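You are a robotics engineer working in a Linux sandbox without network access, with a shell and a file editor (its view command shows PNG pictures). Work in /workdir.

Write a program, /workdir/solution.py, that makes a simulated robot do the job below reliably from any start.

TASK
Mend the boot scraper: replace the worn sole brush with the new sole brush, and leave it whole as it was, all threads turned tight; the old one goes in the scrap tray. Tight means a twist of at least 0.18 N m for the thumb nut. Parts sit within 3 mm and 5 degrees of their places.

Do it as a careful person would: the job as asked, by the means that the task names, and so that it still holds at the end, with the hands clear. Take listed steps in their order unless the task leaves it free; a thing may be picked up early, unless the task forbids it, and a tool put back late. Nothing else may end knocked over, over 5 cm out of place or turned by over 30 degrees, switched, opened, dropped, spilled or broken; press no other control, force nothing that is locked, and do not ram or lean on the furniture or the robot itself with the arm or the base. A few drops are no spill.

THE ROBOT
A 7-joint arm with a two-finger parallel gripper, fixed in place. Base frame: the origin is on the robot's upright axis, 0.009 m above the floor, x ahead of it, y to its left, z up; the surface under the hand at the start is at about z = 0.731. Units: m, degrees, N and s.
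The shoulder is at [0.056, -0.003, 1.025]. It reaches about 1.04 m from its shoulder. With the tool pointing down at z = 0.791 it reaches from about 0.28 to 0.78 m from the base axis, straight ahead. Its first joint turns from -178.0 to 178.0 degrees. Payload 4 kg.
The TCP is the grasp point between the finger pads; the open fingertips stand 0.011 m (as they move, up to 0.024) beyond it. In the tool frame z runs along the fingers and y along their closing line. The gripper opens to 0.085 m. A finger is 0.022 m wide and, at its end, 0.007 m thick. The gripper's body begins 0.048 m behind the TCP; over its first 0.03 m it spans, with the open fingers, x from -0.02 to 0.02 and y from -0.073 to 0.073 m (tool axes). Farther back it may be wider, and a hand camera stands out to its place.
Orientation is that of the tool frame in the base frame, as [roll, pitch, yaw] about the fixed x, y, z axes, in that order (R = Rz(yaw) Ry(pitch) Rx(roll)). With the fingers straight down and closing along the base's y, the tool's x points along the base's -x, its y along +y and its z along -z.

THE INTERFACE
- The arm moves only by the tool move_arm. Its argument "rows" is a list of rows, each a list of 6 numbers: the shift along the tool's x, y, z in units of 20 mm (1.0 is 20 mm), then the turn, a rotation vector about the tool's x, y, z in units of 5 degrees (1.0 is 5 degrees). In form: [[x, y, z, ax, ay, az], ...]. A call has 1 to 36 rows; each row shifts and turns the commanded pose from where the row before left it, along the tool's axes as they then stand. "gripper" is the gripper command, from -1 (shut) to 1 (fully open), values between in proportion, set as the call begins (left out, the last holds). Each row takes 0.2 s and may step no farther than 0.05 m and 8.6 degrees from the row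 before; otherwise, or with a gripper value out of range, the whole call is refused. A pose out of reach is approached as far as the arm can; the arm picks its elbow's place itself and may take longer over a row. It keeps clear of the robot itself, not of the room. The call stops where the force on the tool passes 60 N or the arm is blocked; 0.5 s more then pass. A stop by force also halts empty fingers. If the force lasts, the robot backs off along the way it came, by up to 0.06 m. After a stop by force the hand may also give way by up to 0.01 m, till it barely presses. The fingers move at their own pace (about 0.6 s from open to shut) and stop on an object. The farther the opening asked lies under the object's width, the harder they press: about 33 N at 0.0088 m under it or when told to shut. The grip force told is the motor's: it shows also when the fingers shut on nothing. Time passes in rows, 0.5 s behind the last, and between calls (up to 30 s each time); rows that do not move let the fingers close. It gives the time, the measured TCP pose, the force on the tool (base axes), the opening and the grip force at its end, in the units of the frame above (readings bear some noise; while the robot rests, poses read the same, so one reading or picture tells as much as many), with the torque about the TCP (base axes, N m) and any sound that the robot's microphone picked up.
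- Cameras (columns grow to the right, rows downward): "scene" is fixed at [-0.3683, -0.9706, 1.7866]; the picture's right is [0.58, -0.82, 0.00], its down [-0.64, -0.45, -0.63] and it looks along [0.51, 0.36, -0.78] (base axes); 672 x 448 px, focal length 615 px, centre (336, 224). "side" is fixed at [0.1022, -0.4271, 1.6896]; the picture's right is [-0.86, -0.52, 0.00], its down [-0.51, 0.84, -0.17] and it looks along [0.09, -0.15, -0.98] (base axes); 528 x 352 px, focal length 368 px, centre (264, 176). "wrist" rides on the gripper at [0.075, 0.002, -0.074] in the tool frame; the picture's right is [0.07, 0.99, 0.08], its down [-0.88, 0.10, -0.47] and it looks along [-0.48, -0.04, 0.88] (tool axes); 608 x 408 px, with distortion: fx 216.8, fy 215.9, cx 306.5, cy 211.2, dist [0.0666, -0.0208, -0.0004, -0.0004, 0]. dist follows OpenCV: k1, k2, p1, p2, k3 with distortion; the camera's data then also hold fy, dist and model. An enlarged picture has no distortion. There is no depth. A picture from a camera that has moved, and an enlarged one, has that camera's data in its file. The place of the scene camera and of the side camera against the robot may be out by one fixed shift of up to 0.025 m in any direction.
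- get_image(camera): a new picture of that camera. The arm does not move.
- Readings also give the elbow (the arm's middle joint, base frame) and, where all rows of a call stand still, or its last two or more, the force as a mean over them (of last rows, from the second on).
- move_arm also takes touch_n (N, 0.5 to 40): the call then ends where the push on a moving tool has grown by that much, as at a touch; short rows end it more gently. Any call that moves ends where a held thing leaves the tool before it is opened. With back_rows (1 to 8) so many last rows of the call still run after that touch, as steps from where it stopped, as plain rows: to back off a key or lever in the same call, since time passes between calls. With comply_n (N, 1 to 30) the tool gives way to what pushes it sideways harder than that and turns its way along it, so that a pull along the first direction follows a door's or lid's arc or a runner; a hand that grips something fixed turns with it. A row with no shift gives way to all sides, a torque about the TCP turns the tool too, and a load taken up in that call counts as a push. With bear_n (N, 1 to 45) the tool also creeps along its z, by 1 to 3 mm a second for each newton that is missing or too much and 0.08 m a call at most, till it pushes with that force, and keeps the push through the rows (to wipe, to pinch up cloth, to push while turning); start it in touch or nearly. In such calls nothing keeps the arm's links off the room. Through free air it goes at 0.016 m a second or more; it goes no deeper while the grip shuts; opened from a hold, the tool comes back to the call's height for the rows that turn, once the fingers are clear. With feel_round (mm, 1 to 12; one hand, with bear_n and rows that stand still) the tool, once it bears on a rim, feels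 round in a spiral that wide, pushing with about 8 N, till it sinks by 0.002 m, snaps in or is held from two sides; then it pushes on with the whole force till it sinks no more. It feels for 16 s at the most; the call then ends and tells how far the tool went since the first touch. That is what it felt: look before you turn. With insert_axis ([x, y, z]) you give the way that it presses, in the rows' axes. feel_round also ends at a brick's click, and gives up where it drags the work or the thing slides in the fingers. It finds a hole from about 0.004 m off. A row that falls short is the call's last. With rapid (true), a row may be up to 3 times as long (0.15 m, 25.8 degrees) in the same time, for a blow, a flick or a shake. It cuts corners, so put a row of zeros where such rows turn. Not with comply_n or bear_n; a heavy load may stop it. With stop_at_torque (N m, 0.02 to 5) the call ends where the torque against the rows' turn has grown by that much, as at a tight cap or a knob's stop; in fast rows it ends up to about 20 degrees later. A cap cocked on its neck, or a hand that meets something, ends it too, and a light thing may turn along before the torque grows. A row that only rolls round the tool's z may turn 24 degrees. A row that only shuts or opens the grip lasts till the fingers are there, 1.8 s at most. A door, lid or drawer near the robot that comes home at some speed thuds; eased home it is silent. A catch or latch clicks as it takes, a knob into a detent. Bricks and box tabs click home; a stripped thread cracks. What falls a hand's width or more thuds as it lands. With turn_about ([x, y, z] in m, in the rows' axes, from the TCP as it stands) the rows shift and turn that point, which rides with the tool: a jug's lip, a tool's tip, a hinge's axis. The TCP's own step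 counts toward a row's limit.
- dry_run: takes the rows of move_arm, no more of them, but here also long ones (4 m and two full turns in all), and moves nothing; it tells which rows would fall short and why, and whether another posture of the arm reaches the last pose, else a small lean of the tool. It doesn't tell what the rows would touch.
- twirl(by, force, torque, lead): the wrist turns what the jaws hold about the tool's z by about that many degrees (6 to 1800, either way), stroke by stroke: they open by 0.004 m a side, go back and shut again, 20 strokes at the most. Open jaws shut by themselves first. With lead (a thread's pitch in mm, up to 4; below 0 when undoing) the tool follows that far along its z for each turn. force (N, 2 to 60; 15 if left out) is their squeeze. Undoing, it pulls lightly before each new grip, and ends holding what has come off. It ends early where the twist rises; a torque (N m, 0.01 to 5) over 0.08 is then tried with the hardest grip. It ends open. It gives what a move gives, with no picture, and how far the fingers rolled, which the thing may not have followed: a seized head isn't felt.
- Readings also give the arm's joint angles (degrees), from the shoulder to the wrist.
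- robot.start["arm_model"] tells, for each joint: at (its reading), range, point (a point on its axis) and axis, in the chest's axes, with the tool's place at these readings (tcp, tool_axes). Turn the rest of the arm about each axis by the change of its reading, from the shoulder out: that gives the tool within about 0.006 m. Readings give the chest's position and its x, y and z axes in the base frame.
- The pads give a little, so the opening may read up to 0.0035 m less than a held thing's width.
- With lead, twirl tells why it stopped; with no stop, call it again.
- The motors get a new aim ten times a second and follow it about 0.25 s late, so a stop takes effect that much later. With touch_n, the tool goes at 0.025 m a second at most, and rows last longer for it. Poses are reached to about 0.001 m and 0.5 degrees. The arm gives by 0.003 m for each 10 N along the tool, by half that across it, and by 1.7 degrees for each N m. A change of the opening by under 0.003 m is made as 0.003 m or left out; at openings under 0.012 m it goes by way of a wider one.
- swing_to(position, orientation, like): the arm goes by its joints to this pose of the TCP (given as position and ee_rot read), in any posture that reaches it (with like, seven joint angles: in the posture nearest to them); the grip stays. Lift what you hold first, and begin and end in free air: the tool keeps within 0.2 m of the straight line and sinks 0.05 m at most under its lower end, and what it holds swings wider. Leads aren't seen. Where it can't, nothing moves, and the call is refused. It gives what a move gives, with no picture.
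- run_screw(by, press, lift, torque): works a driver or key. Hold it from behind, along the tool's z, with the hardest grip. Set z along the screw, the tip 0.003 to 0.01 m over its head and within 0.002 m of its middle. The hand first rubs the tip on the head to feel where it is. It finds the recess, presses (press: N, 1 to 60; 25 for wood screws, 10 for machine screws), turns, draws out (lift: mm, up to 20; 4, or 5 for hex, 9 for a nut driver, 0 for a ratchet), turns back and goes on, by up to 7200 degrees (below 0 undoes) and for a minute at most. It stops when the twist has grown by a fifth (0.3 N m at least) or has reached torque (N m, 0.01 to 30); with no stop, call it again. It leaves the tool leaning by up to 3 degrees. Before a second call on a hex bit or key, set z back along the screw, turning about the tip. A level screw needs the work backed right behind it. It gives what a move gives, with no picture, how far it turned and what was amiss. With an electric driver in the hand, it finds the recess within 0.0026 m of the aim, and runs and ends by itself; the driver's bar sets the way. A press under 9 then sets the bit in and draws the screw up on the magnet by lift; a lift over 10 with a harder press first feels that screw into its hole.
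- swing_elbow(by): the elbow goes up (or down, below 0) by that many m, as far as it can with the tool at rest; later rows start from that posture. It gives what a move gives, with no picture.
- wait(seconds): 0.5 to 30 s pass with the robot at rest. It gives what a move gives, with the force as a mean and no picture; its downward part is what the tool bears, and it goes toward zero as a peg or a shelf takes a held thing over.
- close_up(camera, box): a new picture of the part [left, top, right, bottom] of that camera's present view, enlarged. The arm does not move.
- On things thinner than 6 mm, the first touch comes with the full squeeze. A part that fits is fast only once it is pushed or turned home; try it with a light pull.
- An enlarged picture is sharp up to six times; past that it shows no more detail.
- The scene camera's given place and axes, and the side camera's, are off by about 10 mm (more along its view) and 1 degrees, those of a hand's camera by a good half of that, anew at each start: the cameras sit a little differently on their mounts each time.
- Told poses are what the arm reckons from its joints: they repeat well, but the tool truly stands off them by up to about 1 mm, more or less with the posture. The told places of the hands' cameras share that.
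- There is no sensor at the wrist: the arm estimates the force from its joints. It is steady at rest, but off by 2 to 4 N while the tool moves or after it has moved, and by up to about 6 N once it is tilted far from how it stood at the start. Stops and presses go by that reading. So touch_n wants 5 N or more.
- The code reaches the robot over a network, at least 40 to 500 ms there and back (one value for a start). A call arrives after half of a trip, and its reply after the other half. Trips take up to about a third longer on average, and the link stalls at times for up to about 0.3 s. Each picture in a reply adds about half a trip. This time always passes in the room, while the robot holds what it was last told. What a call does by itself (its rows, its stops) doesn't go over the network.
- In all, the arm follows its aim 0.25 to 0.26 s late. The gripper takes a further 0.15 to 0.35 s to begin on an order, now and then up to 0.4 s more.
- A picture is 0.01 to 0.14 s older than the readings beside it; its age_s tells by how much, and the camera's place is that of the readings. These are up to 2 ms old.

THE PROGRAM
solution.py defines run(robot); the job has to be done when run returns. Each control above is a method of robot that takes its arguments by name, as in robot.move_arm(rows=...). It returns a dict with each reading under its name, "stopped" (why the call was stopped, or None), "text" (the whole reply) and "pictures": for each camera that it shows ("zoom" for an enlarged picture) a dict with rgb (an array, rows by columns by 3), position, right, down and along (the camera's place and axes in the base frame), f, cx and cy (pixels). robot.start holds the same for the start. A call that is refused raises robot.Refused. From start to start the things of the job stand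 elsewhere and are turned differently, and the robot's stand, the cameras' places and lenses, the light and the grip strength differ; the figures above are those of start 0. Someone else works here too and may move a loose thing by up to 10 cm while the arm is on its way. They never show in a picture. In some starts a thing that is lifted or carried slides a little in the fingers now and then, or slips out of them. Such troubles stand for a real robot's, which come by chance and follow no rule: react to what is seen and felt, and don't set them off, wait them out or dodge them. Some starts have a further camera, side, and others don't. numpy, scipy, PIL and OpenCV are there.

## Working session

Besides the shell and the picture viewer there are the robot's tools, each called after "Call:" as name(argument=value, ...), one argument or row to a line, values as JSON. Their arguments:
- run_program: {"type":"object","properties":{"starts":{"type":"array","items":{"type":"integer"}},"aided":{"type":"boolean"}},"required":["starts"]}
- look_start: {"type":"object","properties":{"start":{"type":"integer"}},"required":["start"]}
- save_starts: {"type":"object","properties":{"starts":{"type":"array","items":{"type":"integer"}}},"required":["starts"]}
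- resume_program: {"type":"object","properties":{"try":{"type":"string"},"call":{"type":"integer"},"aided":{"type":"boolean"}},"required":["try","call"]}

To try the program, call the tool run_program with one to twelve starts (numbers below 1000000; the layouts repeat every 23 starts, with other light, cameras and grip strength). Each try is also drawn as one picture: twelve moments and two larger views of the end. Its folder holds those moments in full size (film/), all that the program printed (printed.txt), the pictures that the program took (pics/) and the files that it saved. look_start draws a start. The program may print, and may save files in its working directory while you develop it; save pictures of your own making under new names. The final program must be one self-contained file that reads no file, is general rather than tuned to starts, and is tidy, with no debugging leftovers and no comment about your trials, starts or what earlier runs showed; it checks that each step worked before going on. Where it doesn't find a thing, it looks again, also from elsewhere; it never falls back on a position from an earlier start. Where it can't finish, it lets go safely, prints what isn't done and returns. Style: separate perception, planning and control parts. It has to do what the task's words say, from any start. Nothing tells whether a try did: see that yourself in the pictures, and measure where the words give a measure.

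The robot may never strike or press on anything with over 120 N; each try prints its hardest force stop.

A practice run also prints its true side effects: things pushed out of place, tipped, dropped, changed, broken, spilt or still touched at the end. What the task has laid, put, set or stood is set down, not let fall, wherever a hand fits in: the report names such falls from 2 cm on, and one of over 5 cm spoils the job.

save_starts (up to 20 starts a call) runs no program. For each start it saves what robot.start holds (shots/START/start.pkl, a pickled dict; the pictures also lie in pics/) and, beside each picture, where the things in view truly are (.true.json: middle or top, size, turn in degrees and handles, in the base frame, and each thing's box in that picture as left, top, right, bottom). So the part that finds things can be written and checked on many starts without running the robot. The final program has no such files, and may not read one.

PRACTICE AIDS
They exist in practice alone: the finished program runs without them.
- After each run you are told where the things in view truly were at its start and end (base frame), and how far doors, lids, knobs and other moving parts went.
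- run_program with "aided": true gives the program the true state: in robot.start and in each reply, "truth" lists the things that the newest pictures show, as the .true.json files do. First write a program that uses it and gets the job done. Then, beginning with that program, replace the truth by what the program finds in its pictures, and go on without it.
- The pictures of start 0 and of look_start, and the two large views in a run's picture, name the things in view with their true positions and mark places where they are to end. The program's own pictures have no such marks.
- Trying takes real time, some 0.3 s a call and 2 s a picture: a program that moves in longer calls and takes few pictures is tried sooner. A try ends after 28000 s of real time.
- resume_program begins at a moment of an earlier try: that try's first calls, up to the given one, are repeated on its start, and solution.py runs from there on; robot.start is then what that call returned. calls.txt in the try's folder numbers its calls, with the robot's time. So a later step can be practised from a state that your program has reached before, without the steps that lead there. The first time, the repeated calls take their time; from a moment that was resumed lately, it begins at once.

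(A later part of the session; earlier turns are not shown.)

```bash
cd /workdir && ls && wc -l src/* && cat src/a_head.py src/b_see.py
```

```text
build.sh
cases.pkl
data.py
devlib.py
e1.py
e2.py
e3.py
e4.py
e5.py
ed.py
key.sh
mc.pkl
mc.py
mkstate.py
mont.py
n1.py
n2.py
n3.py
n4.py
nutcases.pkl
nutcases.py
nutdata.py
off.py
old
others.pkl
p1.py
pics
pulls.py
refit.py
runs
shots
solution.py
src
start0
strays.py
summ.py
t0.py
t1.py
t10.py
t11.py
t2.py
t3.py
t4.py
t5.py
t6.py
t7.py
t8.py
t9.py
tr.sh
v
x1.py
x_common.py
x_drop.py
x_nut.py
x_nutdata.py
x_tmp.py
  324 src/a_head.py
  578 src/b_see.py
  273 src/c_plan.py
  185 src/d_arm.py
  549 src/e_job.py
   71 src/z_dev.py
 1980 total
"""Mend the boot scraper: swap its worn sole brush for the new one.

Parts: geometry, perception, planning, control, and the job that uses them.
Lengths are in metres and angles in radians unless a name says degrees.
"""
from contextlib import suppress
from dataclasses import dataclass
from functools import partial
from itertools import product

import cv2
import numpy as np
from scipy.ndimage import gaussian_filter
from scipy.optimize import differential_evolution, least_squares
from scipy.spatial.transform import Rotation

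# ---------------------------------------------------------------------------
# Geometry
# ---------------------------------------------------------------------------

# Shapes at scale 1; the scale of the set at hand is measured. In a thing's own
# frame x runs along its length, y across it and z up from its foot.
PLATE_HALF = np.array([0.130, 0.105])
PLATE_THICK = 0.008
PLATE_ROUNDING = 0.001
WALL_HALF_LENGTH = 0.057
WALL_INNER = 0.058
WALL_HEIGHT = 0.100
STUD_X = 0.102
STUD_RADIUS = 0.004
STUD_TIP_RADIUS = 0.003
STUD_CHAMFER = 0.0017
STUD_TOP = 0.0355
THREAD_PITCH = 0.00125
BRUSH_HALF = np.array([0.120, 0.026])
WOOD_THICK = 0.018
BRISTLE_HALF = np.array([0.064, 0.023])
BRUSH_HEIGHT = 0.044
BORE_RADIUS = 0.00493
NUT_RADIUS = 0.0145
NUT_FACE_RADIUS = 0.01303
NUT_HEIGHT = 0.020
KNOB_HEIGHT = 0.014
COLLAR_RADIUS = 0.009
TRAY_HALF = np.array([0.145, 0.0525])
TRAY_HEIGHT = 0.028
TRAY_FLOOR = 0.004
TRAY_SIDE = 0.003
USUAL_SCALE = 0.96
USUAL_TABLE_Z = 0.74
TIGHT_NUT_TOP = PLATE_THICK + WOOD_THICK + NUT_HEIGHT
NEAR, FAR = -1, 1

LOW_TRAVEL = WALL_HEIGHT + 0.05
HIGH_TRAVEL = 0.26
FULL_OPENING = 0.085
FINGER_HALF_WIDTH = 0.011

UP = np.array([0.0, 0.0, 1.0])

# Corners of the lower and of the upper part. A nut's frame lies in the middle of its knob.
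BRUSH_SHAPE = np.array([list(product((-a, a), (-b, b), heights)) for (a, b), heights
                        in ((BRUSH_HALF, (0, WOOD_THICK)), (BRISTLE_HALF, (WOOD_THICK, BRUSH_HEIGHT)))])
NUT_SHAPE = np.array([[(radius * np.cos(angle), radius * np.sin(angle), KNOB_HEIGHT / 2 - depth)
                       for angle, depth in product(np.arange(12) * np.pi / 6, depths)] for radius, depths
                      in ((COLLAR_RADIUS, (NUT_HEIGHT, KNOB_HEIGHT)), (NUT_RADIUS, (KNOB_HEIGHT, 0)))])


def turn(vector):
    return Rotation.from_rotvec(np.asarray(vector, float)).as_matrix()


def turn_vector(matrix):
    return Rotation.from_matrix(matrix).as_rotvec()


def wrap(angle):
    return (angle + np.pi) % (2 * np.pi) - np.pi


def unit(vectors):
    return vectors / np.maximum(np.linalg.norm(vectors, axis=-1, keepdims=True), 1e-12)


@dataclass(frozen=True)
class Pose:
    """A rigid frame: its origin and, as columns, its axes."""
    p: np.ndarray
    R: np.ndarray

    @staticmethod
    def level(x, y, z, yaw):
        return Pose(np.array([x, y, z], float), turn(yaw * UP))

    @property
    def yaw(self):
        return float(np.arctan2(self.R[1, 0], self.R[0, 0]))

    @property
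    def roll(self):
        return float(np.arctan2(self.R[2, 1], self.R[2, 2]))

    @property
    def inverse(self):
        return Pose(-self.R.T @ self.p, self.R.T)

    def __mul__(self, other):
        return Pose(self.p + self.R @ other.p, self.R @ other.R)

    def at(self, points):
        return np.asarray(points, float) @ self.R.T + self.p

    def local(self, points):
        return (np.asarray(points, float) - self.p) @ self.R

    def shifted(self, shift):
        return Pose(self.p + shift, self.R)

    def at_height(self, z):
        return self.shifted((z - self.p[2]) * UP)

    def nudged(self, twist):
        """This frame after a shift and a turn (six numbers) in its own axes."""
        return self * Pose(np.asarray(twist[:3], float), turn(twist[3:]))

    def rolled(self, angle):
        return self.nudged([0, 0, 0, angle, 0, 0])

    def pitched(self, angle):
        return self.nudged([0, 0, 0, 0, angle, 0])

    def backed(self, distance):
        return self.shifted(-distance * self.R[:, 2])

    def twist_to(self, other):
        step = self.inverse * other
        return np.concatenate([step.p, turn_vector(step.R)])


IDENTITY = Pose(np.zeros(3), np.eye(3))
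END_FOR_END = Pose.level(0, 0, 0, np.pi)


@dataclass(frozen=True)
class Block:
    """A box that stands on the origin of its frame."""
    pose: Pose
    half: np.ndarray
    height: float

    @property
    def points(self):
        """Points along its upper and lower edges."""
        run = np.linspace(-1, 1, 15)
        ring = np.array([*product(run, (-1, 1)), *product((-1, 1), run)]) * self.half
        return self.pose.at([[x, y, z] for (x, y), z in product(ring, (0, self.height))])

    def gap(self, points):
        """The distance to the nearest of these points; below zero if one is inside."""
        beyond = abs(self.pose.local(points) - self.height / 2 * UP) - [*self.half, self.height / 2]
        return float((np.linalg.norm(np.maximum(beyond, 0), axis=1) + np.minimum(beyond.max(1), 0)).min())


def fingertip_depth(opening):
    """How far the fingertips stand beyond the TCP; they swing out as the jaws shut."""
    sideways = 0.0375 - (FULL_OPENING - opening) / 2
    return float(np.sqrt(0.057 ** 2 - sideways ** 2) - 0.032)


def ridge(corners):
    return np.vstack([np.linspace(a, b, 7) for a, b in zip(corners, corners[1:])])


def finger_parts(opening):
    """Points on the outside of each finger and each set of links, in the tool's frame."""
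    half, tip = opening / 2, fingertip_depth(opening)
    finger = ridge([(0.011, half, tip - 0.037), (0.011, half, tip), (0, half + 0.004, tip),
                    (0.011, half + 0.007, tip), (0.012, half + 0.009, tip - 0.037)])
    links = ridge([(0.02, 0.008, -0.075), (0.02, half + 0.003, tip - 0.045), (0.012, half + 0.009, tip - 0.03),
                   (0.014, half + 0.031, tip - 0.05), (0.014, 0.068, -0.07), (0.02, 0.068, -0.09)])
    return [np.vstack([part * [1, side, 1], part * [-1, side, 1]]) for part in (finger, links) for side in (1, -1)]


def hand_points(opening):
    """Points on the outside of the whole hand with its camera, in the tool's frame."""
    body = ridge([(0.056, 0.023, -0.084), (0.095, 0.023, -0.062), (0.11, 0.023, -0.09), (0.04, 0.04, -0.15),
                  (0.035, 0.04, -0.085), (-0.035, 0.04, -0.085), (-0.04, 0.04, -0.2)])
    return np.vstack([*finger_parts(opening), body, body * [1, -1, 1]])


def gripping_room(width, play, run_in):
    """Points that the hand sweeps as it comes in along its fingers and shuts them to a width."""
    hand = hand_points(width + play)
    pads = product((-FINGER_HALF_WIDTH, 0, FINGER_HALF_WIDTH), np.linspace(width, width + play, 4) / 2, (1, -1))
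    return np.vstack([*(hand - share * run_in * UP for share in (0, 0.5, 1)),
                      [(x, side * y, fingertip_depth(width)) for x, y, side in pads]])


class Bench:
    """What is known of the things on the table.

    The nuts' tops are in the plate's frame. stray is where a brush was last
    known to be, from when it is lifted until it lies in a proper place.
    nut_astray is set while the nut being worked on is not where it should stand.
    """

    def __init__(self):
        self.scale = USUAL_SCALE
        self.plate = self.tray = self.new_brush = self.stray = None
        self.nut_tops = {}
        self.nut_astray = self.brushes_swapped = False

    @property
    def table_z(self):
        return float(self.plate.p[2])

    @property
    def travel_z(self):
        return self.table_z + (HIGH_TRAVEL if self.stray else LOW_TRAVEL)

    @property
    def seat(self):
        """The pose of a sole brush that sits on the scraper."""
        return self.plate.shifted(self.scale * PLATE_THICK * UP)

    @property
    def tray_floor(self):
        return self.tray.shifted(self.scale * TRAY_FLOOR * UP)

    @property
    def loose_brush(self):
        """The pose of the brush that is not on the scraper."""
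        return self.tray_floor if self.brushes_swapped else self.new_brush

    def on_stud(self, end, height):
        return self.plate.at(self.scale * np.array([end * STUD_X, 0, height]))

    def parking_places(self, end):
        """The plate's free corners at one end, where a nut may stand."""
        return self.plate.at(self.scale * np.array([[end * 0.1, side * 0.075, PLATE_THICK] for side in (1, -1)]))

    def vacant_places(self):
        """Roomy spots: in the tray while that is empty, later where the new brush lay."""
        vacant = self.new_brush if self.brushes_swapped else self.tray
        backs = np.linspace(0, max(self.plate.local(vacant.p)[0], 0) + 0.1, 4)
        spots = vacant.at(np.outer(backs, [-1, 0, 0]))
        return np.column_stack([spots[:, :2], self.ground(spots)])

    def bore(self, brush, end):
        return brush.at(self.scale * np.array([end * STUD_X, 0, WOOD_THICK]))

    def block(self, pose, half, height, middle=(0, 0)):
        return Block(pose * Pose.level(*self.scale * np.asarray(middle), 0, 0),
                     self.scale * np.asarray(half), self.scale * height)

    def walls(self):
        """The scraper's two side brushes."""
        middle, half = (PLATE_HALF[1] + WALL_INNER) / 2, (PLATE_HALF[1] - WALL_INNER) / 2
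        return [self.block(self.plate, (WALL_HALF_LENGTH, half), WALL_HEIGHT, (0, side * middle))
                for side in (1, -1)]

    def nut_block(self, end):
        *middle, height = self.nut_tops[end] / self.scale
        return self.block(self.plate, (NUT_RADIUS, NUT_RADIUS), height, middle)

    def obstacles(self, nut_ends=(NEAR, FAR)):
        """The table, the scraper, the nuts and the tray's sides."""
        table = Block(self.plate.shifted(-UP), np.ones(2), 1.0)
        studs = [self.block(self.plate, (STUD_RADIUS, STUD_RADIUS), STUD_TOP, (end * STUD_X, 0))
                 for end in (NEAR, FAR)]
        nuts = [self.nut_block(end) for end in nut_ends]
        sides = [self.block(self.tray, np.where(way, TRAY_SIDE / 2, TRAY_HALF), TRAY_HEIGHT,
                            way * (TRAY_HALF - TRAY_SIDE / 2)) for way in np.vstack([np.eye(2), -np.eye(2)])]
        return [table, self.block(self.plate, PLATE_HALF, PLATE_THICK), *self.walls(), *studs, *nuts, *sides]

    def brush_blocks(self, brush):
        return [self.block(brush, BRUSH_HALF, WOOD_THICK), self.block(brush, BRISTLE_HALF, BRUSH_HEIGHT)]

    def brush_points(self, brush):
        return np.vstack([block.points for block in self.brush_blocks(brush)])

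    def resting(self, brush, z):
        """The brush raised or lowered till its lowest point is at a height."""
        return brush.shifted((z - self.brush_points(brush)[:, 2].min()) * UP)

    def ground(self, points):
        """The height of the table, the plate or the tray's floor under each point."""
        rises = [thick * np.all(abs(pose.local(points)[..., :2]) < self.scale * half - 0.004, axis=-1)
                 for pose, half, thick in ((self.plate, PLATE_HALF, PLATE_THICK), (self.tray, TRAY_HALF, TRAY_FLOOR))]
        return self.table_z + self.scale * np.max(rises, axis=0)

    def settled_brush(self, brush):
        """A roughly seen pose of a brush, made to agree with what the brush lies on."""
        for seat in (self.seat, self.seat * END_FOR_END):
            if abs(self.brush_points(brush) - self.brush_points(seat)).max() < 0.007:
                return seat
        points = self.brush_points(brush)
        ground = self.ground(points)
        if brush.R[2, 2] > np.cos(np.radians(13)) and np.ptp(ground) == 0 and brush.p[2] < ground[0] + 0.005:
            return Pose.level(*brush.at(WOOD_THICK * UP)[:2], ground[0], brush.yaw)
        return brush.shifted(max((ground - points[:, 2]).max(), 0) * UP)

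    def settled_nut(self, nut):
        above = nut.at(self.scale * NUT_SHAPE)[..., 2].min() - self.ground(nut.p)
        return nut.shifted(-above * UP) if above < 0.0055 else nut

    def nut_top(self, end):
        return self.plate.at(self.nut_tops[end])

    def note_nut(self, end, top):
        self.nut_tops[end] = self.plate.local(top)

    def nut_is_on_stud(self, end):
        return np.linalg.norm(self.nut_tops[end][:2] - [end * self.scale * STUD_X, 0]) < 0.006

    def nut_is_parked(self, end):
        return np.linalg.norm((self.parking_places(end) - self.nut_top(end))[:, :2], axis=1).min() < 0.008

    def is_seated(self, brush):
        return abs(self.brush_points(brush) - self.brush_points(self.seat)).max() < 0.003

    def is_in_tray(self, brush):
        wood = self.tray.local(self.brush_blocks(brush)[0].points)
        return bool(np.all(abs(wood) < self.scale * np.array([*TRAY_HALF, TRAY_HEIGHT + WOOD_THICK / 2])))

# ---------------------------------------------------------------------------
# Perception: pictures
# ---------------------------------------------------------------------------


def ramp(values, low, high):
    return np.clip((values - low) / (high - low), 0.0, 1.0)


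def sample(image, pixels):
    """Values of an image on a grid of pixel places; zero outside it."""
    pixels = np.asarray(pixels, np.float32)
    return cv2.remap(image, pixels[..., 0], pixels[..., 1], cv2.INTER_LINEAR)


class View:
    """A picture with its camera; mount corrects the place that the robot tells."""

    def __init__(self, picture, mount=IDENTITY):
        self.rgb = np.asarray(picture["rgb"], np.uint8)
        self.size = np.array(self.rgb.shape[1::-1])
        axes = np.column_stack([picture[key] for key in ("right", "down", "along")])
        self.told = Pose(np.array(picture["position"], float), turn(turn_vector(axes)))
        self.mount = mount
        self.focal = np.array([picture["f"], picture.get("fy", picture["f"])], float)
        self.centre = np.array([picture["cx"], picture["cy"]], float) - 0.5
        self.dist = np.array(picture.get("dist", np.zeros(5)), float)
        self.clear = np.ones(self.rgb.shape[:2], np.float32)
        self.smooth = cv2.GaussianBlur(self.rgb.astype(np.float32), (0, 0), 0.9)

    @property
    def pose(self):
        return self.told * self.mount

    def pixels(self, camera_points):
        depth = np.maximum(camera_points[..., 2], 1e-3)
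        x, y = camera_points[..., 0] / depth, camera_points[..., 1] / depth
        k1, k2, p1, p2, k3 = self.dist
        r2 = np.minimum(x * x + y * y, 3.5)
        gain = 1 + r2 * (k1 + r2 * (k2 + r2 * k3))
        a, b = np.clip(x, -2, 2), np.clip(y, -2, 2)
< truncated lines 431-682 >
...und there.

    rise is how far the height may be off; the thing's seeming size then settles it.
    """
    camera = view.pose.inverse
    reach = max(3.0, 2.5 * step / view.pixel_size(guess))
    finest = max(2.0, 0.0004 / view.pixel_size(guess))
    best = (guess, 0.0)
    for shift in seek_outline(view, shape(guess), guess, span, step):
        point, on_edge, seen = fit_edges([view], lambda p: [shape(p).placed(camera)], guess + shift,
                                         [0.02, 0.02, rise], [reach, (reach + finest) / 2, finest])
        share = on_edge[0].sum() / max(seen[0].sum(), 0.7 * len(seen[0]))
        if share > best[1]:
            best = (point, float(share))
    return best


# ---------------------------------------------------------------------------
# Perception: the things of this job
# ---------------------------------------------------------------------------


def plate_outline(eye):
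    """The silhouette of the scraper's plate from a point in the plate's own frame."""
    (a, b), free = PLATE_HALF, WALL_HALF_LENGTH + 0.01
    runs = [((a, -b), (a, b), 48), ((a, b), (free, b), 16), ((-free, b), (-a, b), 16)]
    outline = None
    for side in (1, -1):
        for start, end, count in runs:
            start, end = side * np.array([*start, 0.0]), side * np.array([*end, 0.0])
            faces_eye = np.cross(end - start, UP) @ (eye - start) > 0
            height = PLATE_ROUNDING if faces_eye else PLATE_THICK - PLATE_ROUNDING
            edge = line(start + height * UP, end + height * UP, count, brighter=1)
            outline = edge if outline is None else outline + edge
    return outline


def fit_plate(views, guess, scale, rise=1e-5, growth=1e-5):
    """The plate's pose and scale from its edges, or None if too few of them show."""
    outlines = [plate_outline(guess.local(view.pose.p) / scale) for view in views]
    cameras = [view.pose.inverse for view in views]

    def model(numbers):
        pose = Pose.level(*numbers[:4])
        return [outline.placed(camera * pose, numbers[4]) for outline, camera in zip(outlines, cameras)]

    numbers, on_edge, _ = fit_edges(views, model, [*guess.p, guess.yaw, scale],
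                                    [0.02, 0.02, rise, 0.2, growth], [9.0, 5.0, 3.0, 2.0])
    ends = abs(outlines[0].along[:, 1]) > 0.5
    found = np.any(on_edge, axis=0)
    if found[ends].sum() < 18 or found[~ends].sum() < 10:
        return None
    return Pose.level(*numbers[:4]), float(numbers[4])


def plate_is_at(view, tint, plate, scale):
    """Whether green gives way to something else across the plate's ends and sides, where they show."""
    outline = plate_outline(plate.local(view.pose.p) / scale)
    across = 0.004 * np.cross(UP, outline.along)
    pairs = plate.at(scale * np.array([outline.points + across, outline.points - across]))
    inside, outside = sample(colour_maps(view, tint)["green"], view.project(pairs))
    seen, ends = inside * outside != 0, abs(outline.along[:, 1]) > 0.5
    return all(part.sum() < 5 or (inside - outside)[part].mean() > 0.45 for part in (seen & ends, seen & ~ends))


def find_nut_face(view, guess, scale, span, rise):
    """The middle of a thumb nut's flat top, or None; if need be it is sought at other heights too."""
    def fit(z):
        face = partial(arc, radius=scale * NUT_FACE_RADIUS, count=90)
        return locate(view, face, view.onto_level(guess, z), span, 0.0005, rise)

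    for lifts in ([0.0], [-0.018, -0.009, 0.009, 0.018]):
        point, share = max((fit(guess[2] + lift) for lift in lifts), key=lambda found: found[1])
        if share > 0.55:
            return point
    return None


def find_stud_tip(view, guess, scale):
    """The middle of a stud's chamfered tip, or None."""
    x, y = (view.pose.p - guess)[:2]
    toward = np.arctan2(y, x)
    side = STUD_RADIUS * np.array([-np.sin(toward), np.cos(toward), 0.0])
    shoulder = -STUD_CHAMFER * UP
    shape = arc(np.zeros(3), STUD_TIP_RADIUS, 48) + arc(shoulder, STUD_RADIUS, 48)
    for edge in (shoulder + side, shoulder - side):
        shape += line(edge, edge - 0.004 * UP, 6)
    point, share = locate(view, lambda p: shape.placed(Pose(p, np.eye(3)), scale), guess, 0.005, 0.0002)
    return point if share > 0.4 else None


def find_bore(view, guess, scale, span):
    """The middle of a bore in the new brush's top face, or None."""
    point, share = locate(view, lambda p: arc(p, scale * BORE_RADIUS, 48, brighter=1), guess, span, 0.0004, 0.004)
    return view.onto_level(point, guess[2]) if share > 0.7 else None


def follow_bristles(before, brush, after, scale):
    """Where a brush is in a later view, from its bristles and its pose in an earlier one."""
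    top = scale * (BRUSH_HEIGHT - 0.001)
    corners = np.array([[x, y, 0] for x, y in ((1, 1), (1, -1), (-1, -1), (-1, 1))]) * [*BRISTLE_HALF, 0]
    mask = np.zeros(before.rgb.shape[:2], np.uint8)
    cv2.fillConvexPoly(mask, before.project(brush.at(0.9 * scale * corners + top * UP)).astype(np.int32), 1)
    sift = cv2.SIFT_create()
    old, old_marks = sift.detectAndCompute(cv2.cvtColor(before.rgb, cv2.COLOR_RGB2GRAY), mask)
    new, new_marks = sift.detectAndCompute(cv2.cvtColor(after.rgb, cv2.COLOR_RGB2GRAY), None)
    if min(len(old), len(new)) < 20:
        return None
    pairs = [best for best, second in cv2.BFMatcher().knnMatch(old_marks, new_marks, k=2)
             if best.distance < 0.75 * second.distance]
    if len(pairs) < 20:
        return None
    rays = before.rays([old[pair.queryIdx].pt for pair in pairs]) @ brush.R
    eye = brush.local(before.pose.p)
    tips = eye + rays * ((top - eye[2]) / rays[:, 2:])
    pixels = np.array([new[pair.trainIdx].pt for pair in pairs])
    unslid = after.pose * before.pose.inverse * brush

    def misses(twist):
        return (after.project(unslid.nudged(twist).at(tips)) - pixels).ravel()

    twist = np.zeros(6)
    for loss, spread in (("soft_l1", 1.0), ("cauchy", 0.5)):
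        twist = least_squares(misses, twist, loss=loss, f_scale=spread, x_scale=[1, 1, 1, 15, 15, 15]).x
    agreeing = np.linalg.norm(misses(twist).reshape(-1, 2), axis=1) < 1.2
    return unslid.nudged(twist) if agreeing.sum() >= 20 else None


def calibrate_mount(sightings):
    """The hand camera's true seat, both nut tops and each sighting's miss.

    A sighting is (view, end of the scraper, a point on the sight line to that nut's top).
    """
    seen = np.array([view.pose.local(point) for view, _, point in sightings])
    tops = [np.median([point for _, end, point in sightings if end == e], axis=0) for e in (NEAR, FAR)]
    guess = np.concatenate([np.zeros(6), *tops])
    leeway = np.array([0.005] * 3 + [0.01] * 3 + [0.02] * 6)

    def misses(numbers):
        tops = {NEAR: numbers[6:9], FAR: numbers[9:]}
        expected = np.array([view.told.nudged(numbers[:6]).local(tops[end]) for view, end, _ in sightings])
        return (unit(expected) - unit(seen)) * np.linalg.norm(seen, axis=1, keepdims=True)

    def residuals(steps):
        return np.concatenate([misses(guess + steps * leeway).ravel() / 0.0003, steps])

    numbers = guess + leeway * least_squares(residuals, np.zeros(12), loss="soft_l1", f_scale=1.5).x
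    return (IDENTITY.nudged(numbers[:6]), {NEAR: numbers[6:9], FAR: numbers[9:]},
            np.linalg.norm(misses(numbers), axis=1))


# ---------------------------------------------------------------------------
# Perception: a brush or a nut that lies any way up
# ---------------------------------------------------------------------------

COLOUR_CELLS = (50, 50, 30)
COLOUR_ORIGIN = np.array([-0.8, -2.0, 0.0])
COLOUR_STEPS = np.array([0.04, 0.05, 1 / 7])
OTHER, LOWER, UPPER = range(3)


def colour_cells(rgb):
    """Each colour's cell in a histogram over tint and brightness."""
    colours = np.concatenate([chroma(rgb), np.log(rgb.max(-1, keepdims=True) / 4 + 1)], -1)
    cells = ((colours - COLOUR_ORIGIN) / COLOUR_STEPS).astype(int)
    return np.ravel_multi_index(np.moveaxis(cells, -1, 0), COLOUR_CELLS, mode="clip")


def colour_shares(cells):
    """A histogram with wide skirts, so that shaded or sunlit faces count as well."""
    counts = np.bincount(cells, minlength=np.prod(COLOUR_CELLS)).reshape(COLOUR_CELLS) / max(len(cells), 1)
    return sum(gaussian_filter(counts, (width, width, 2 * width)) for width in (0.7, 2.5)).ravel() + 1e-9


@dataclass(frozen=True)
class Look:
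    """A thing's shape and, for its lower and its upper part, how far each colour speaks for it (-1 to 1)."""
    shape: np.ndarray
    colours: dict

    def parts(self, view, pose):
        """The window of a picture that the thing covers, and which of its parts shows at each pixel there."""
        corners = np.clip(np.round(view.project(pose.at(self.shape))), -5000, 5000).astype(int)
        low, high = (np.clip(edge, 0, view.size - 1) for edge in (corners.min((0, 1)), corners.max((0, 1))))
        parts = np.zeros((high - low + 1)[::-1], np.uint8)
        from_above = pose.local(view.pose.p)[2] > self.shape[0, :, 2].max()
        for part in (LOWER, UPPER) if from_above else (UPPER, LOWER):
            cv2.fillConvexPoly(parts, cv2.convexHull((corners[part - 1] - low).astype(np.int32)), part)
        return np.s_[low[1]:high[1] + 1, low[0]:high[0] + 1], parts

    def evidence(self, view):
        """The view, and for each part how far each of its pixels speaks for it."""
        cells = colour_cells(view.smooth)
        return view, {part: cv2.dilate(table[cells], np.ones((3, 3))) * view.clear
                      for part, table in self.colours.items()}

    def support(self, pose, evidence):
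        """The evidence at each pixel that the thing would cover in this pose."""
        found = []
        for view, maps in evidence:
            window, parts = self.parts(view, pose)
            found += [maps[part][window][parts == part] for part in maps]
        return np.concatenate(found)

    def likeliest(self, evidence, guess, shift, angles):
        """The best supported pose within a shift, and angles about its own axes, of a guess."""
        joint = Pose(self.shape[0, :, 2].max() * UP, np.eye(3))
        span = np.array([shift] * 3 + list(angles))

        def pose(twist):
            return (guess * joint).nudged(twist) * joint.inverse

        return pose(differential_evolution(lambda twist: -self.support(pose(twist), evidence).sum(),
                                           np.column_stack([-span, span]), popsize=8, maxiter=100, tol=0.001,
                                           mutation=(0.4, 0.9), recombination=0.9, polish=False, seed=0).x)


def look_of_brush(view, brush, scale):
    """The look of a brush, from a view of it in a known pose."""
    cells, parts = colour_cells(view.smooth), np.zeros(view.clear.shape, np.uint8)
    window, covered = Look(scale * BRUSH_SHAPE, {}).parts(view, brush)
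    parts[window] = covered
    shares = [colour_shares(cells[cv2.erode((parts == part) * view.clear, np.ones((5, 5))) > 0])
              for part in (OTHER, LOWER, UPPER)]
    other = 2 * shares[OTHER] + 1e-5
    return Look(scale * BRUSH_SHAPE, {part: (shares[part] - other) / (shares[part] + other) for part in (LOWER, UPPER)})


def brush_is_at(brush, look, views):
    """Whether the views show a brush in this pose, rather than beside it or not at all."""
    evidence = [look.evidence(view) for view in views]
    here, *beside = (look.support(brush.shifted(turn(brush.yaw * UP) @ [along, aside, 0]), evidence)
                     for along, aside in ((0, 0), (0.04, 0), (-0.04, 0), (0, 0.02), (0, -0.02)))
    area = max(np.count_nonzero(here), len(here) / 2, 1)
    dbg('match', np.array([f.sum() / area for f in [here, *beside]]))
    return here.sum() > max(0.25 * area, *(found.sum() - 0.05 * area for found in beside))


def find_stray_brush(look, views, centre):
    """The likeliest pose of a brush that is somewhere over the table round a point."""
    evidence = [look.evidence(view) for view in views]
    space = np.array([level_grid(centre + height * UP, 20, 0.01) for height in np.arange(0, 0.16, 0.01)])
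    bristly = np.mean([[sample(maps[UPPER], view.project(level)) for level in space] for view, maps in evidence], 0)
    middle = space.reshape(-1, 3)[np.argmax(gaussian_filter(np.maximum(bristly, 0) ** 2, 2.0, mode="constant"))]
    fits = [look.likeliest(evidence, Pose.level(*middle, yaw).rolled(roll).backed(WOOD_THICK), 0.06, [1.0] * 3)
            for roll, yaw in np.radians(list(product((0, 90, 180, 270), (0, 90))))]
    return look.likeliest(evidence, max(fits, key=lambda fit: look.support(fit, evidence).sum()), 0.02, [0.3] * 3)


def look_of_nuts(sightings, scale):
    """The look of the thumb nuts, from (view, top) pairs: a knob about as grey as those tops, on brass."""
    colours = np.indices(COLOUR_CELLS).reshape(3, -1).T * COLOUR_STEPS
    tops = [sample(view.smooth, view.project([[top]]))[0, 0] for view, top in sightings]
    red, blue, light = (colours - np.median(colours[colour_cells(np.array(tops))], axis=0)).T
    colourful = np.exp(light) * (1 - np.exp(-np.ptp([red, blue, 0 * red], axis=0)))
    knob = ramp(colourful, 0.42, 0.15) * ramp(light, 0.5, 0.15)
    brass = ramp(red, -0.05, 0.05) * ramp(red + 0.4 * blue, 0.45, 0.3) * ramp(blue, -0.4, -0.7)
    return Look(scale * NUT_SHAPE, {LOWER: 2 * brass - 1, UPPER: 2 * knob - 1})


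def collar_shows(look, view, top):
    """Whether there is brass on what was taken for a nut's top."""
    return np.mean(sample(look.evidence(view)[1][LOWER], view.project(level_grid(top, 4, 0.002))) > 0) > 0.15


def find_stray_nut(look, views, centre, span):
    """The pose of a thumb nut that stands or lies within span of a point on the table, or None."""
    evidence = [look.evidence(view) for view in views]
    space = np.array([level_grid(centre + height * UP, int(span / 0.003), 0.003) for height in (0.012, 0.024, 0.04)])
    like = np.array([[sample(np.maximum(*maps.values()), view.project(level)) for level in space]
                     for view, maps in evidence])
    like = gaussian_filter(like.sum(0) / np.maximum(np.count_nonzero(like, 0), 2), (0, 2, 2))
    beside = [np.roll(like, shift, (1, 2)) for shift in arc(np.zeros(3), 9.5, 12).points[:, :2].astype(int)]
    contrast = like - np.sort(beside, axis=0)[-4:].mean(0)
    fits = []
    for _ in range(3):
        middle = Pose.level(*space.reshape(-1, 3)[np.argmax(contrast)], 0)
        for roll, swing in np.radians([(0, 0), (90, 180), (180, 0)]):
            nut = look.likeliest(evidence, middle.rolled(roll), 0.014, [0, swing, 0])
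            support = look.support(nut, evidence)
            fits.append((contrast.max() * support.sum() / max(np.count_nonzero(support), len(support) / 2, 1), nut))
        contrast[np.linalg.norm((space - middle.p)[..., :2], axis=-1) < 0.03] = 0
    dbg('stray nut', np.array([fit[0] for fit in fits]), max(fits, key=lambda fit: fit[0])[1])
    score, nut = max(fits, key=lambda fit: fit[0])
    return nut if score > 0.55 else None
```

```bash
cd /workdir && sed -n 38,300p src/b_see.py
```

```text
        x, y = camera_points[..., 0] / depth, camera_points[..., 1] / depth
        k1, k2, p1, p2, k3 = self.dist
        r2 = np.minimum(x * x + y * y, 3.5)
        gain = 1 + r2 * (k1 + r2 * (k2 + r2 * k3))
        a, b = np.clip(x, -2, 2), np.clip(y, -2, 2)
        bent = [x * gain + 2 * p1 * a * b + p2 * (r2 + 2 * a * a),
                y * gain + 2 * p2 * a * b + p1 * (r2 + 2 * b * b)]
        return np.stack(bent, -1) * self.focal + self.centre

    def project(self, points):
        return self.pixels(self.pose.local(points))

    def rays(self, pixels):
        lens = np.array([[self.focal[0], 0, self.centre[0]], [0, self.focal[1], self.centre[1]], [0, 0, 1]])
        flat = cv2.undistortPoints(np.array(pixels, float).reshape(-1, 1, 2), lens, self.dist)[:, 0]
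        return np.column_stack([flat, np.ones(len(flat))]) @ self.pose.R.T

    def shows(self, points, margin=0.0):
        pixels = self.project(points)
        return np.all((pixels >= margin) & (pixels <= self.size - 1 - margin), axis=-1)

    def onto_level(self, points, z):
        """Where the sight lines through these points meet the level z."""
        rays = points - self.pose.p
        return self.pose.p + rays * ((z - self.pose.p[2]) / rays[..., 2:])

    def pixel_size(self, point):
        return float(self.pose.local(point)[2] / self.focal[0])

    def hide(self, points):
        """Mark what lies behind the hull of these points as unseen."""
        ahead = points[self.pose.local(points)[:, 2] > 0.01]
        if len(ahead) >= 3:
            pixels = np.clip(self.project(ahead), -5000, 5000).astype(np.int32)
            cv2.fillConvexPoly(self.clear, cv2.convexHull(pixels), 0.0)


# ---------------------------------------------------------------------------
# Perception: finding things roughly, by colour
# ---------------------------------------------------------------------------

BURNT_OUT = 249
BURNT_TINT = (-0.15, 0.06)  # a pixel whose red is burnt out is warmer than it reads


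def chroma(rgb):
    logs = np.log(rgb + 4)
    return np.stack([logs[..., 0] - logs[..., 1], logs[..., 2] - logs[..., 1]], -1)


def neutral_tint(view):
    """The colour cast of a picture, read from its pale parts or, if those are burnt out, from the fingers."""
    light = view.smooth.min(2)
    pale, fingers = light >= np.percentile(light, 70), view.clear == 0
    burnt = np.median(view.smooth[pale].max(1)) > BURNT_OUT
    return np.median(chroma(view.smooth)[fingers if burnt and fingers.any() else pale], axis=0)


def colour_maps(view, tint):
    """For each kind of surface, how much each pixel looks like it (-1 to 1)."""
    cast = np.where(view.smooth[..., :1] > BURNT_OUT, BURNT_TINT, tint)
    red, blue = np.moveaxis(chroma(view.smooth) - cast, -1, 0)
    light = view.smooth.max(2) / np.percentile(view.smooth.max(2), 80)
    warm = ramp(red, 0.04, 0.14) * ramp(red, 0.58, 0.45)
    likeness = {
        "green": ramp(red, -0.09, -0.2) * ramp(blue, 0.16, 0.06) * ramp(light, 0.98, 0.85),
        "red": ramp(red, 0.4, 0.55) * ramp(blue, -0.7, -0.5),
        "wood": warm * ramp(blue, -0.12, -0.24),
        "bristle": warm * ramp(blue, -0.4, -0.62),
    }
    known = view.clear * ramp(light, 0.1, 0.22)
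    return {kind: ((2 * like - 1) * known).astype(np.float32) for kind, like in likeness.items()}


def level_grid(centre, half_cells, step):
    offsets = np.arange(-half_cells, half_cells + 1) * step
    x, y = np.meshgrid(offsets, offsets)
    return np.stack([x, y, np.zeros_like(x)], -1) + centre


def within(x, y, half, grow=0.0):
    return ramp(np.minimum(half[0] - abs(x), half[1] - abs(y)) + grow, -0.002, 0.002)


def around(x, y, half, width):
    return within(x, y, half, width) - within(x, y, half)


def plate_pattern(x, y):
    """Layers of (kind of surface, height, area, weight), as for the others below."""
    corners = within(x, y, PLATE_HALF) * (abs(x) > WALL_HALF_LENGTH + 0.008) * (abs(y) > 0.03)
    return [("green", PLATE_THICK, corners, 0.6),
            ("green", PLATE_THICK, around(x, y, PLATE_HALF, 0.03), -0.4)]


def tray_pattern(x, y):
    return [("red", TRAY_HEIGHT, within(x, y, TRAY_HALF), 0.55),
            ("red", TRAY_HEIGHT, around(x, y, TRAY_HALF, 0.028), -0.45)]


def new_brush_pattern(x, y):
    bristles = within(x, y, BRISTLE_HALF)
    ends = within(x, y, BRUSH_HALF) * (abs(x) > BRISTLE_HALF[0])
    beyond = around(x, y, BRUSH_HALF, 0.018) * (abs(x) > BRISTLE_HALF[0] + 0.015)
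    return [("bristle", BRUSH_HEIGHT, bristles, 0.4), ("wood", WOOD_THICK, ends, 0.3),
            ("wood", WOOD_THICK / 2, beyond, -0.3)]


def match_pattern(view, maps, pattern, scale, centre, span, yaws, step):
    """The level pose within span of centre at which a pattern fits best, and its score."""
    margin = int(0.2 / step)
    grid = level_grid(centre, int(span / step) + margin, step)
    stamp = level_grid(np.zeros(3), margin, step) / scale
    flat, best = {}, (-np.inf, None)
    for yaw in yaws:
        own = stamp @ turn(yaw * UP)
        score = 0.0
        for kind, height, area, weight in pattern(own[..., 0], own[..., 1]):
            if (kind, height) not in flat:
                flat[kind, height] = sample(maps[kind], view.project(grid + scale * height * UP))
            kernel = (area * weight / area.sum()).astype(np.float32)
            score = score + cv2.matchTemplate(flat[kind, height], kernel, cv2.TM_CCORR)
        row, column = np.unravel_index(np.argmax(score), score.shape)
        if score[row, column] > best[0]:
            best = (float(score[row, column]), Pose.level(*grid[row + margin, column + margin], yaw))
    return best[1], best[0]


def find_by_colour(view, tint, pattern, scale, centre, span):
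    """Search for a pattern in any turn; the score (1 at best) allows for its hidden parts."""
    maps = colour_maps(view, tint)
    pose, _ = match_pattern(view, maps, pattern, scale, centre, span,
                            np.radians(np.arange(0, 180, 6)), 0.006)
    pose, score = match_pattern(view, maps, pattern, scale, pose.p, 0.012,
                                pose.yaw + np.radians(np.arange(-5, 6)), 0.002)
    own, shown = level_grid(np.zeros(3), 50, 0.004), 0.0
    for _, height, area, weight in pattern(own[..., 0], own[..., 1]):
        clear = sample(view.clear, view.project(pose.at(scale * (own + height * UP))))
        shown += abs(weight) * np.average(clear, weights=area)
    return pose, score / max(shown, 0.8)


# ---------------------------------------------------------------------------
# Perception: placing things finely, by their edges
# ---------------------------------------------------------------------------


@dataclass(frozen=True)
class Outline:
    """Points on a thing's edges and the directions of the edges there.

    Seen from above the edges run anticlockwise. brighter is 1 where the outside
    is brighter than the inside, -1 where it is darker and 0 where it may be either.
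    """
    points: np.ndarray
    along: np.ndarray
    brighter: np.ndarray

    def __add__(self, other):
        return Outline(np.vstack([self.points, other.points]), np.vstack([self.along, other.along]),
                       np.concatenate([self.brighter, other.brighter]))

    def placed(self, pose, scale=1.0):
        return Outline(pose.at(self.points * scale), self.along @ pose.R.T, self.brighter)


def arc(centre, radius, count=72, middle=0.0, half=np.pi, brighter=0):
    angles = middle + half * ((2 * np.arange(count) + 1) / count - 1)
    outward = np.stack([np.cos(angles), np.sin(angles), np.zeros(count)], -1)
    return Outline(centre + radius * outward, np.cross(UP, outward), np.full(count, brighter))


def line(start, end, count, brighter=0):
    start, end = np.asarray(start, float), np.asarray(end, float)
    shares = (np.arange(count)[:, None] + 0.5) / count
    return Outline(start + shares * (end - start), np.tile(unit(end - start), (count, 1)),
                   np.full(count, brighter))


def nearest_edges(view, outline, reach):
    """Search across an outline (in camera axes) for edges, up to reach pixels away."""
    pixels = view.pixels(outline.points)
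    along = unit(view.pixels(outline.points + 1e-4 * outline.along) - pixels)
    normals = np.stack([-along[:, 1], along[:, 0]], -1)
    offsets = np.arange(-int(2 * reach) - 3, int(2 * reach) + 4) / 2
    grid = pixels[:, None] + offsets[None, :, None] * normals[:, None]
    profile = sum(sample(view.smooth, grid + side * along[:, None]) for side in (-1.2, 0, 1.2)) / 3
    rise = profile[:, 4:] - profile[:, :-4]
    level = (profile[:, 4:] + profile[:, :-4]).mean(-1) / 2
    brighter = outline.brighter[:, None]
    strength = np.where(brighter, np.maximum(brighter * rise[..., 0], 0), np.sqrt((rise ** 2).mean(-1)))
    before, peak, after = strength[:, :-2], strength[:, 1:-1], strength[:, 2:]
    offsets = offsets[3:-3]
    contrast = peak / (level[:, 1:-1] + 30)
    merit = np.sqrt(contrast) * np.exp(-0.7 * (offsets / reach) ** 2)
    merit *= (peak >= before) & (peak > after) & (contrast > 0.03)
    pick = np.arange(len(pixels)), merit.argmax(1)
    bend = np.minimum(before[pick] - 2 * peak[pick] + after[pick], -1e-6)
    offset = offsets[pick[1]] + np.clip(0.25 * (before[pick] - after[pick]) / bend, -0.5, 0.5)
    seen = sample(view.clear, grid).min(1) > 0.99
    return pixels + offset[:, None] * normals, normals, seen & (merit[pick] > 0), seen


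def fit_edges(views, model, guess, leeway, reaches):
    """Fit numbers so that model(numbers), an outline in camera axes per view, lies on edges.

    leeway says how far each number may plausibly be from its guess. Gives the
    numbers and, per view, which points lie on an edge and which could be seen.
    """
    guess, leeway = np.asarray(guess, float), np.asarray(leeway, float)
    steps = np.zeros(len(guess))

    def misses(steps, edges):
        outlines = model(guess + steps * leeway)
        return [((view.pixels(outline.points) - places) * normals).sum(1)
                for view, outline, (places, normals, _, _) in zip(views, outlines, edges)]

    def residuals(steps, edges, spread):
        miss = np.concatenate([m[edge[2]] for m, edge in zip(misses(steps, edges), edges)])
        return np.concatenate([np.sign(miss) * np.sqrt(np.log1p((miss / spread) ** 2)), steps])

    for reach in reaches:
        edges = [nearest_edges(view, outline, reach)
                 for view, outline in zip(views, model(guess + steps * leeway))]
        steps = least_squares(residuals, steps, args=(edges, reach / 4), max_nfev=15).x
    on_edge = [edge[2] & (abs(miss) < reach / 2) for miss, edge in zip(misses(steps, edges), edges)]
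    return guess + steps * leeway, on_edge, [edge[3] for edge in edges]


def seek_outline(view, outline, centre, span, step, count=3):
    """The level shifts of an outline, up to span, that lay it best on the picture's edges."""
    points = view.onto_level(outline.points, centre[2])
    along = unit(view.onto_level(outline.points + 1e-4 * outline.along, centre[2]) - points)
    cells = np.round((points - centre)[:, :2] / step).astype(int)
    margin, half = int(abs(cells).max()) + 3, int(span / step)
    pixels = view.project(level_grid(centre, half + margin, step))
    blur = max(0.3, 0.5 * step / view.pixel_size(centre))
    flat = np.log(sample(cv2.GaussianBlur(view.smooth, (0, 0), blur), pixels) + 20)
    flat = cv2.GaussianBlur(flat, (0, 0), 0.7)
    seen = cv2.erode(sample(view.clear, pixels), np.ones((9, 9))) > 0.99
    gy, gx = np.gradient(flat, axis=(0, 1))
    field = np.stack([(gx * gx - gy * gy).mean(-1), (2 * gx * gy).mean(-1)], -1)
    field *= (seen / (np.linalg.norm(field, axis=-1) + 0.025 ** 2))[..., None]
    kernel = np.zeros((2 * margin + 1, 2 * margin + 1, 2), np.float32)
    doubled = np.stack([along[:, 1] ** 2 - along[:, 0] ** 2, -2 * along[:, 0] * along[:, 1]], -1)
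    np.add.at(kernel, (cells[:, 1] + margin, cells[:, 0] + margin), doubled)
    score = cv2.matchTemplate(field.astype(np.float32), cv2.GaussianBlur(kernel, (0, 0), 0.8), cv2.TM_CCORR)
    shifts = []
    for _ in range(count):
        row, column = np.unravel_index(np.argmax(score), score.shape)
        shifts.append(np.array([column - half, row - half, 0.0]) * step)
        cv2.circle(score, (int(column), int(row)), 4, -1e9, -1)
    return shifts


def locate(view, shape, guess, span, step, rise=1e-5):
    """Where shape(point), an outline, lies near a guess, and the share of it found there.

    rise is how far the height may be off; the thing's seeming size then settles it.
    """
    camera = view.pose.inverse
    reach = max(3.0, 2.5 * step / view.pixel_size(guess))
    finest = max(2.0, 0.0004 / view.pixel_size(guess))
```

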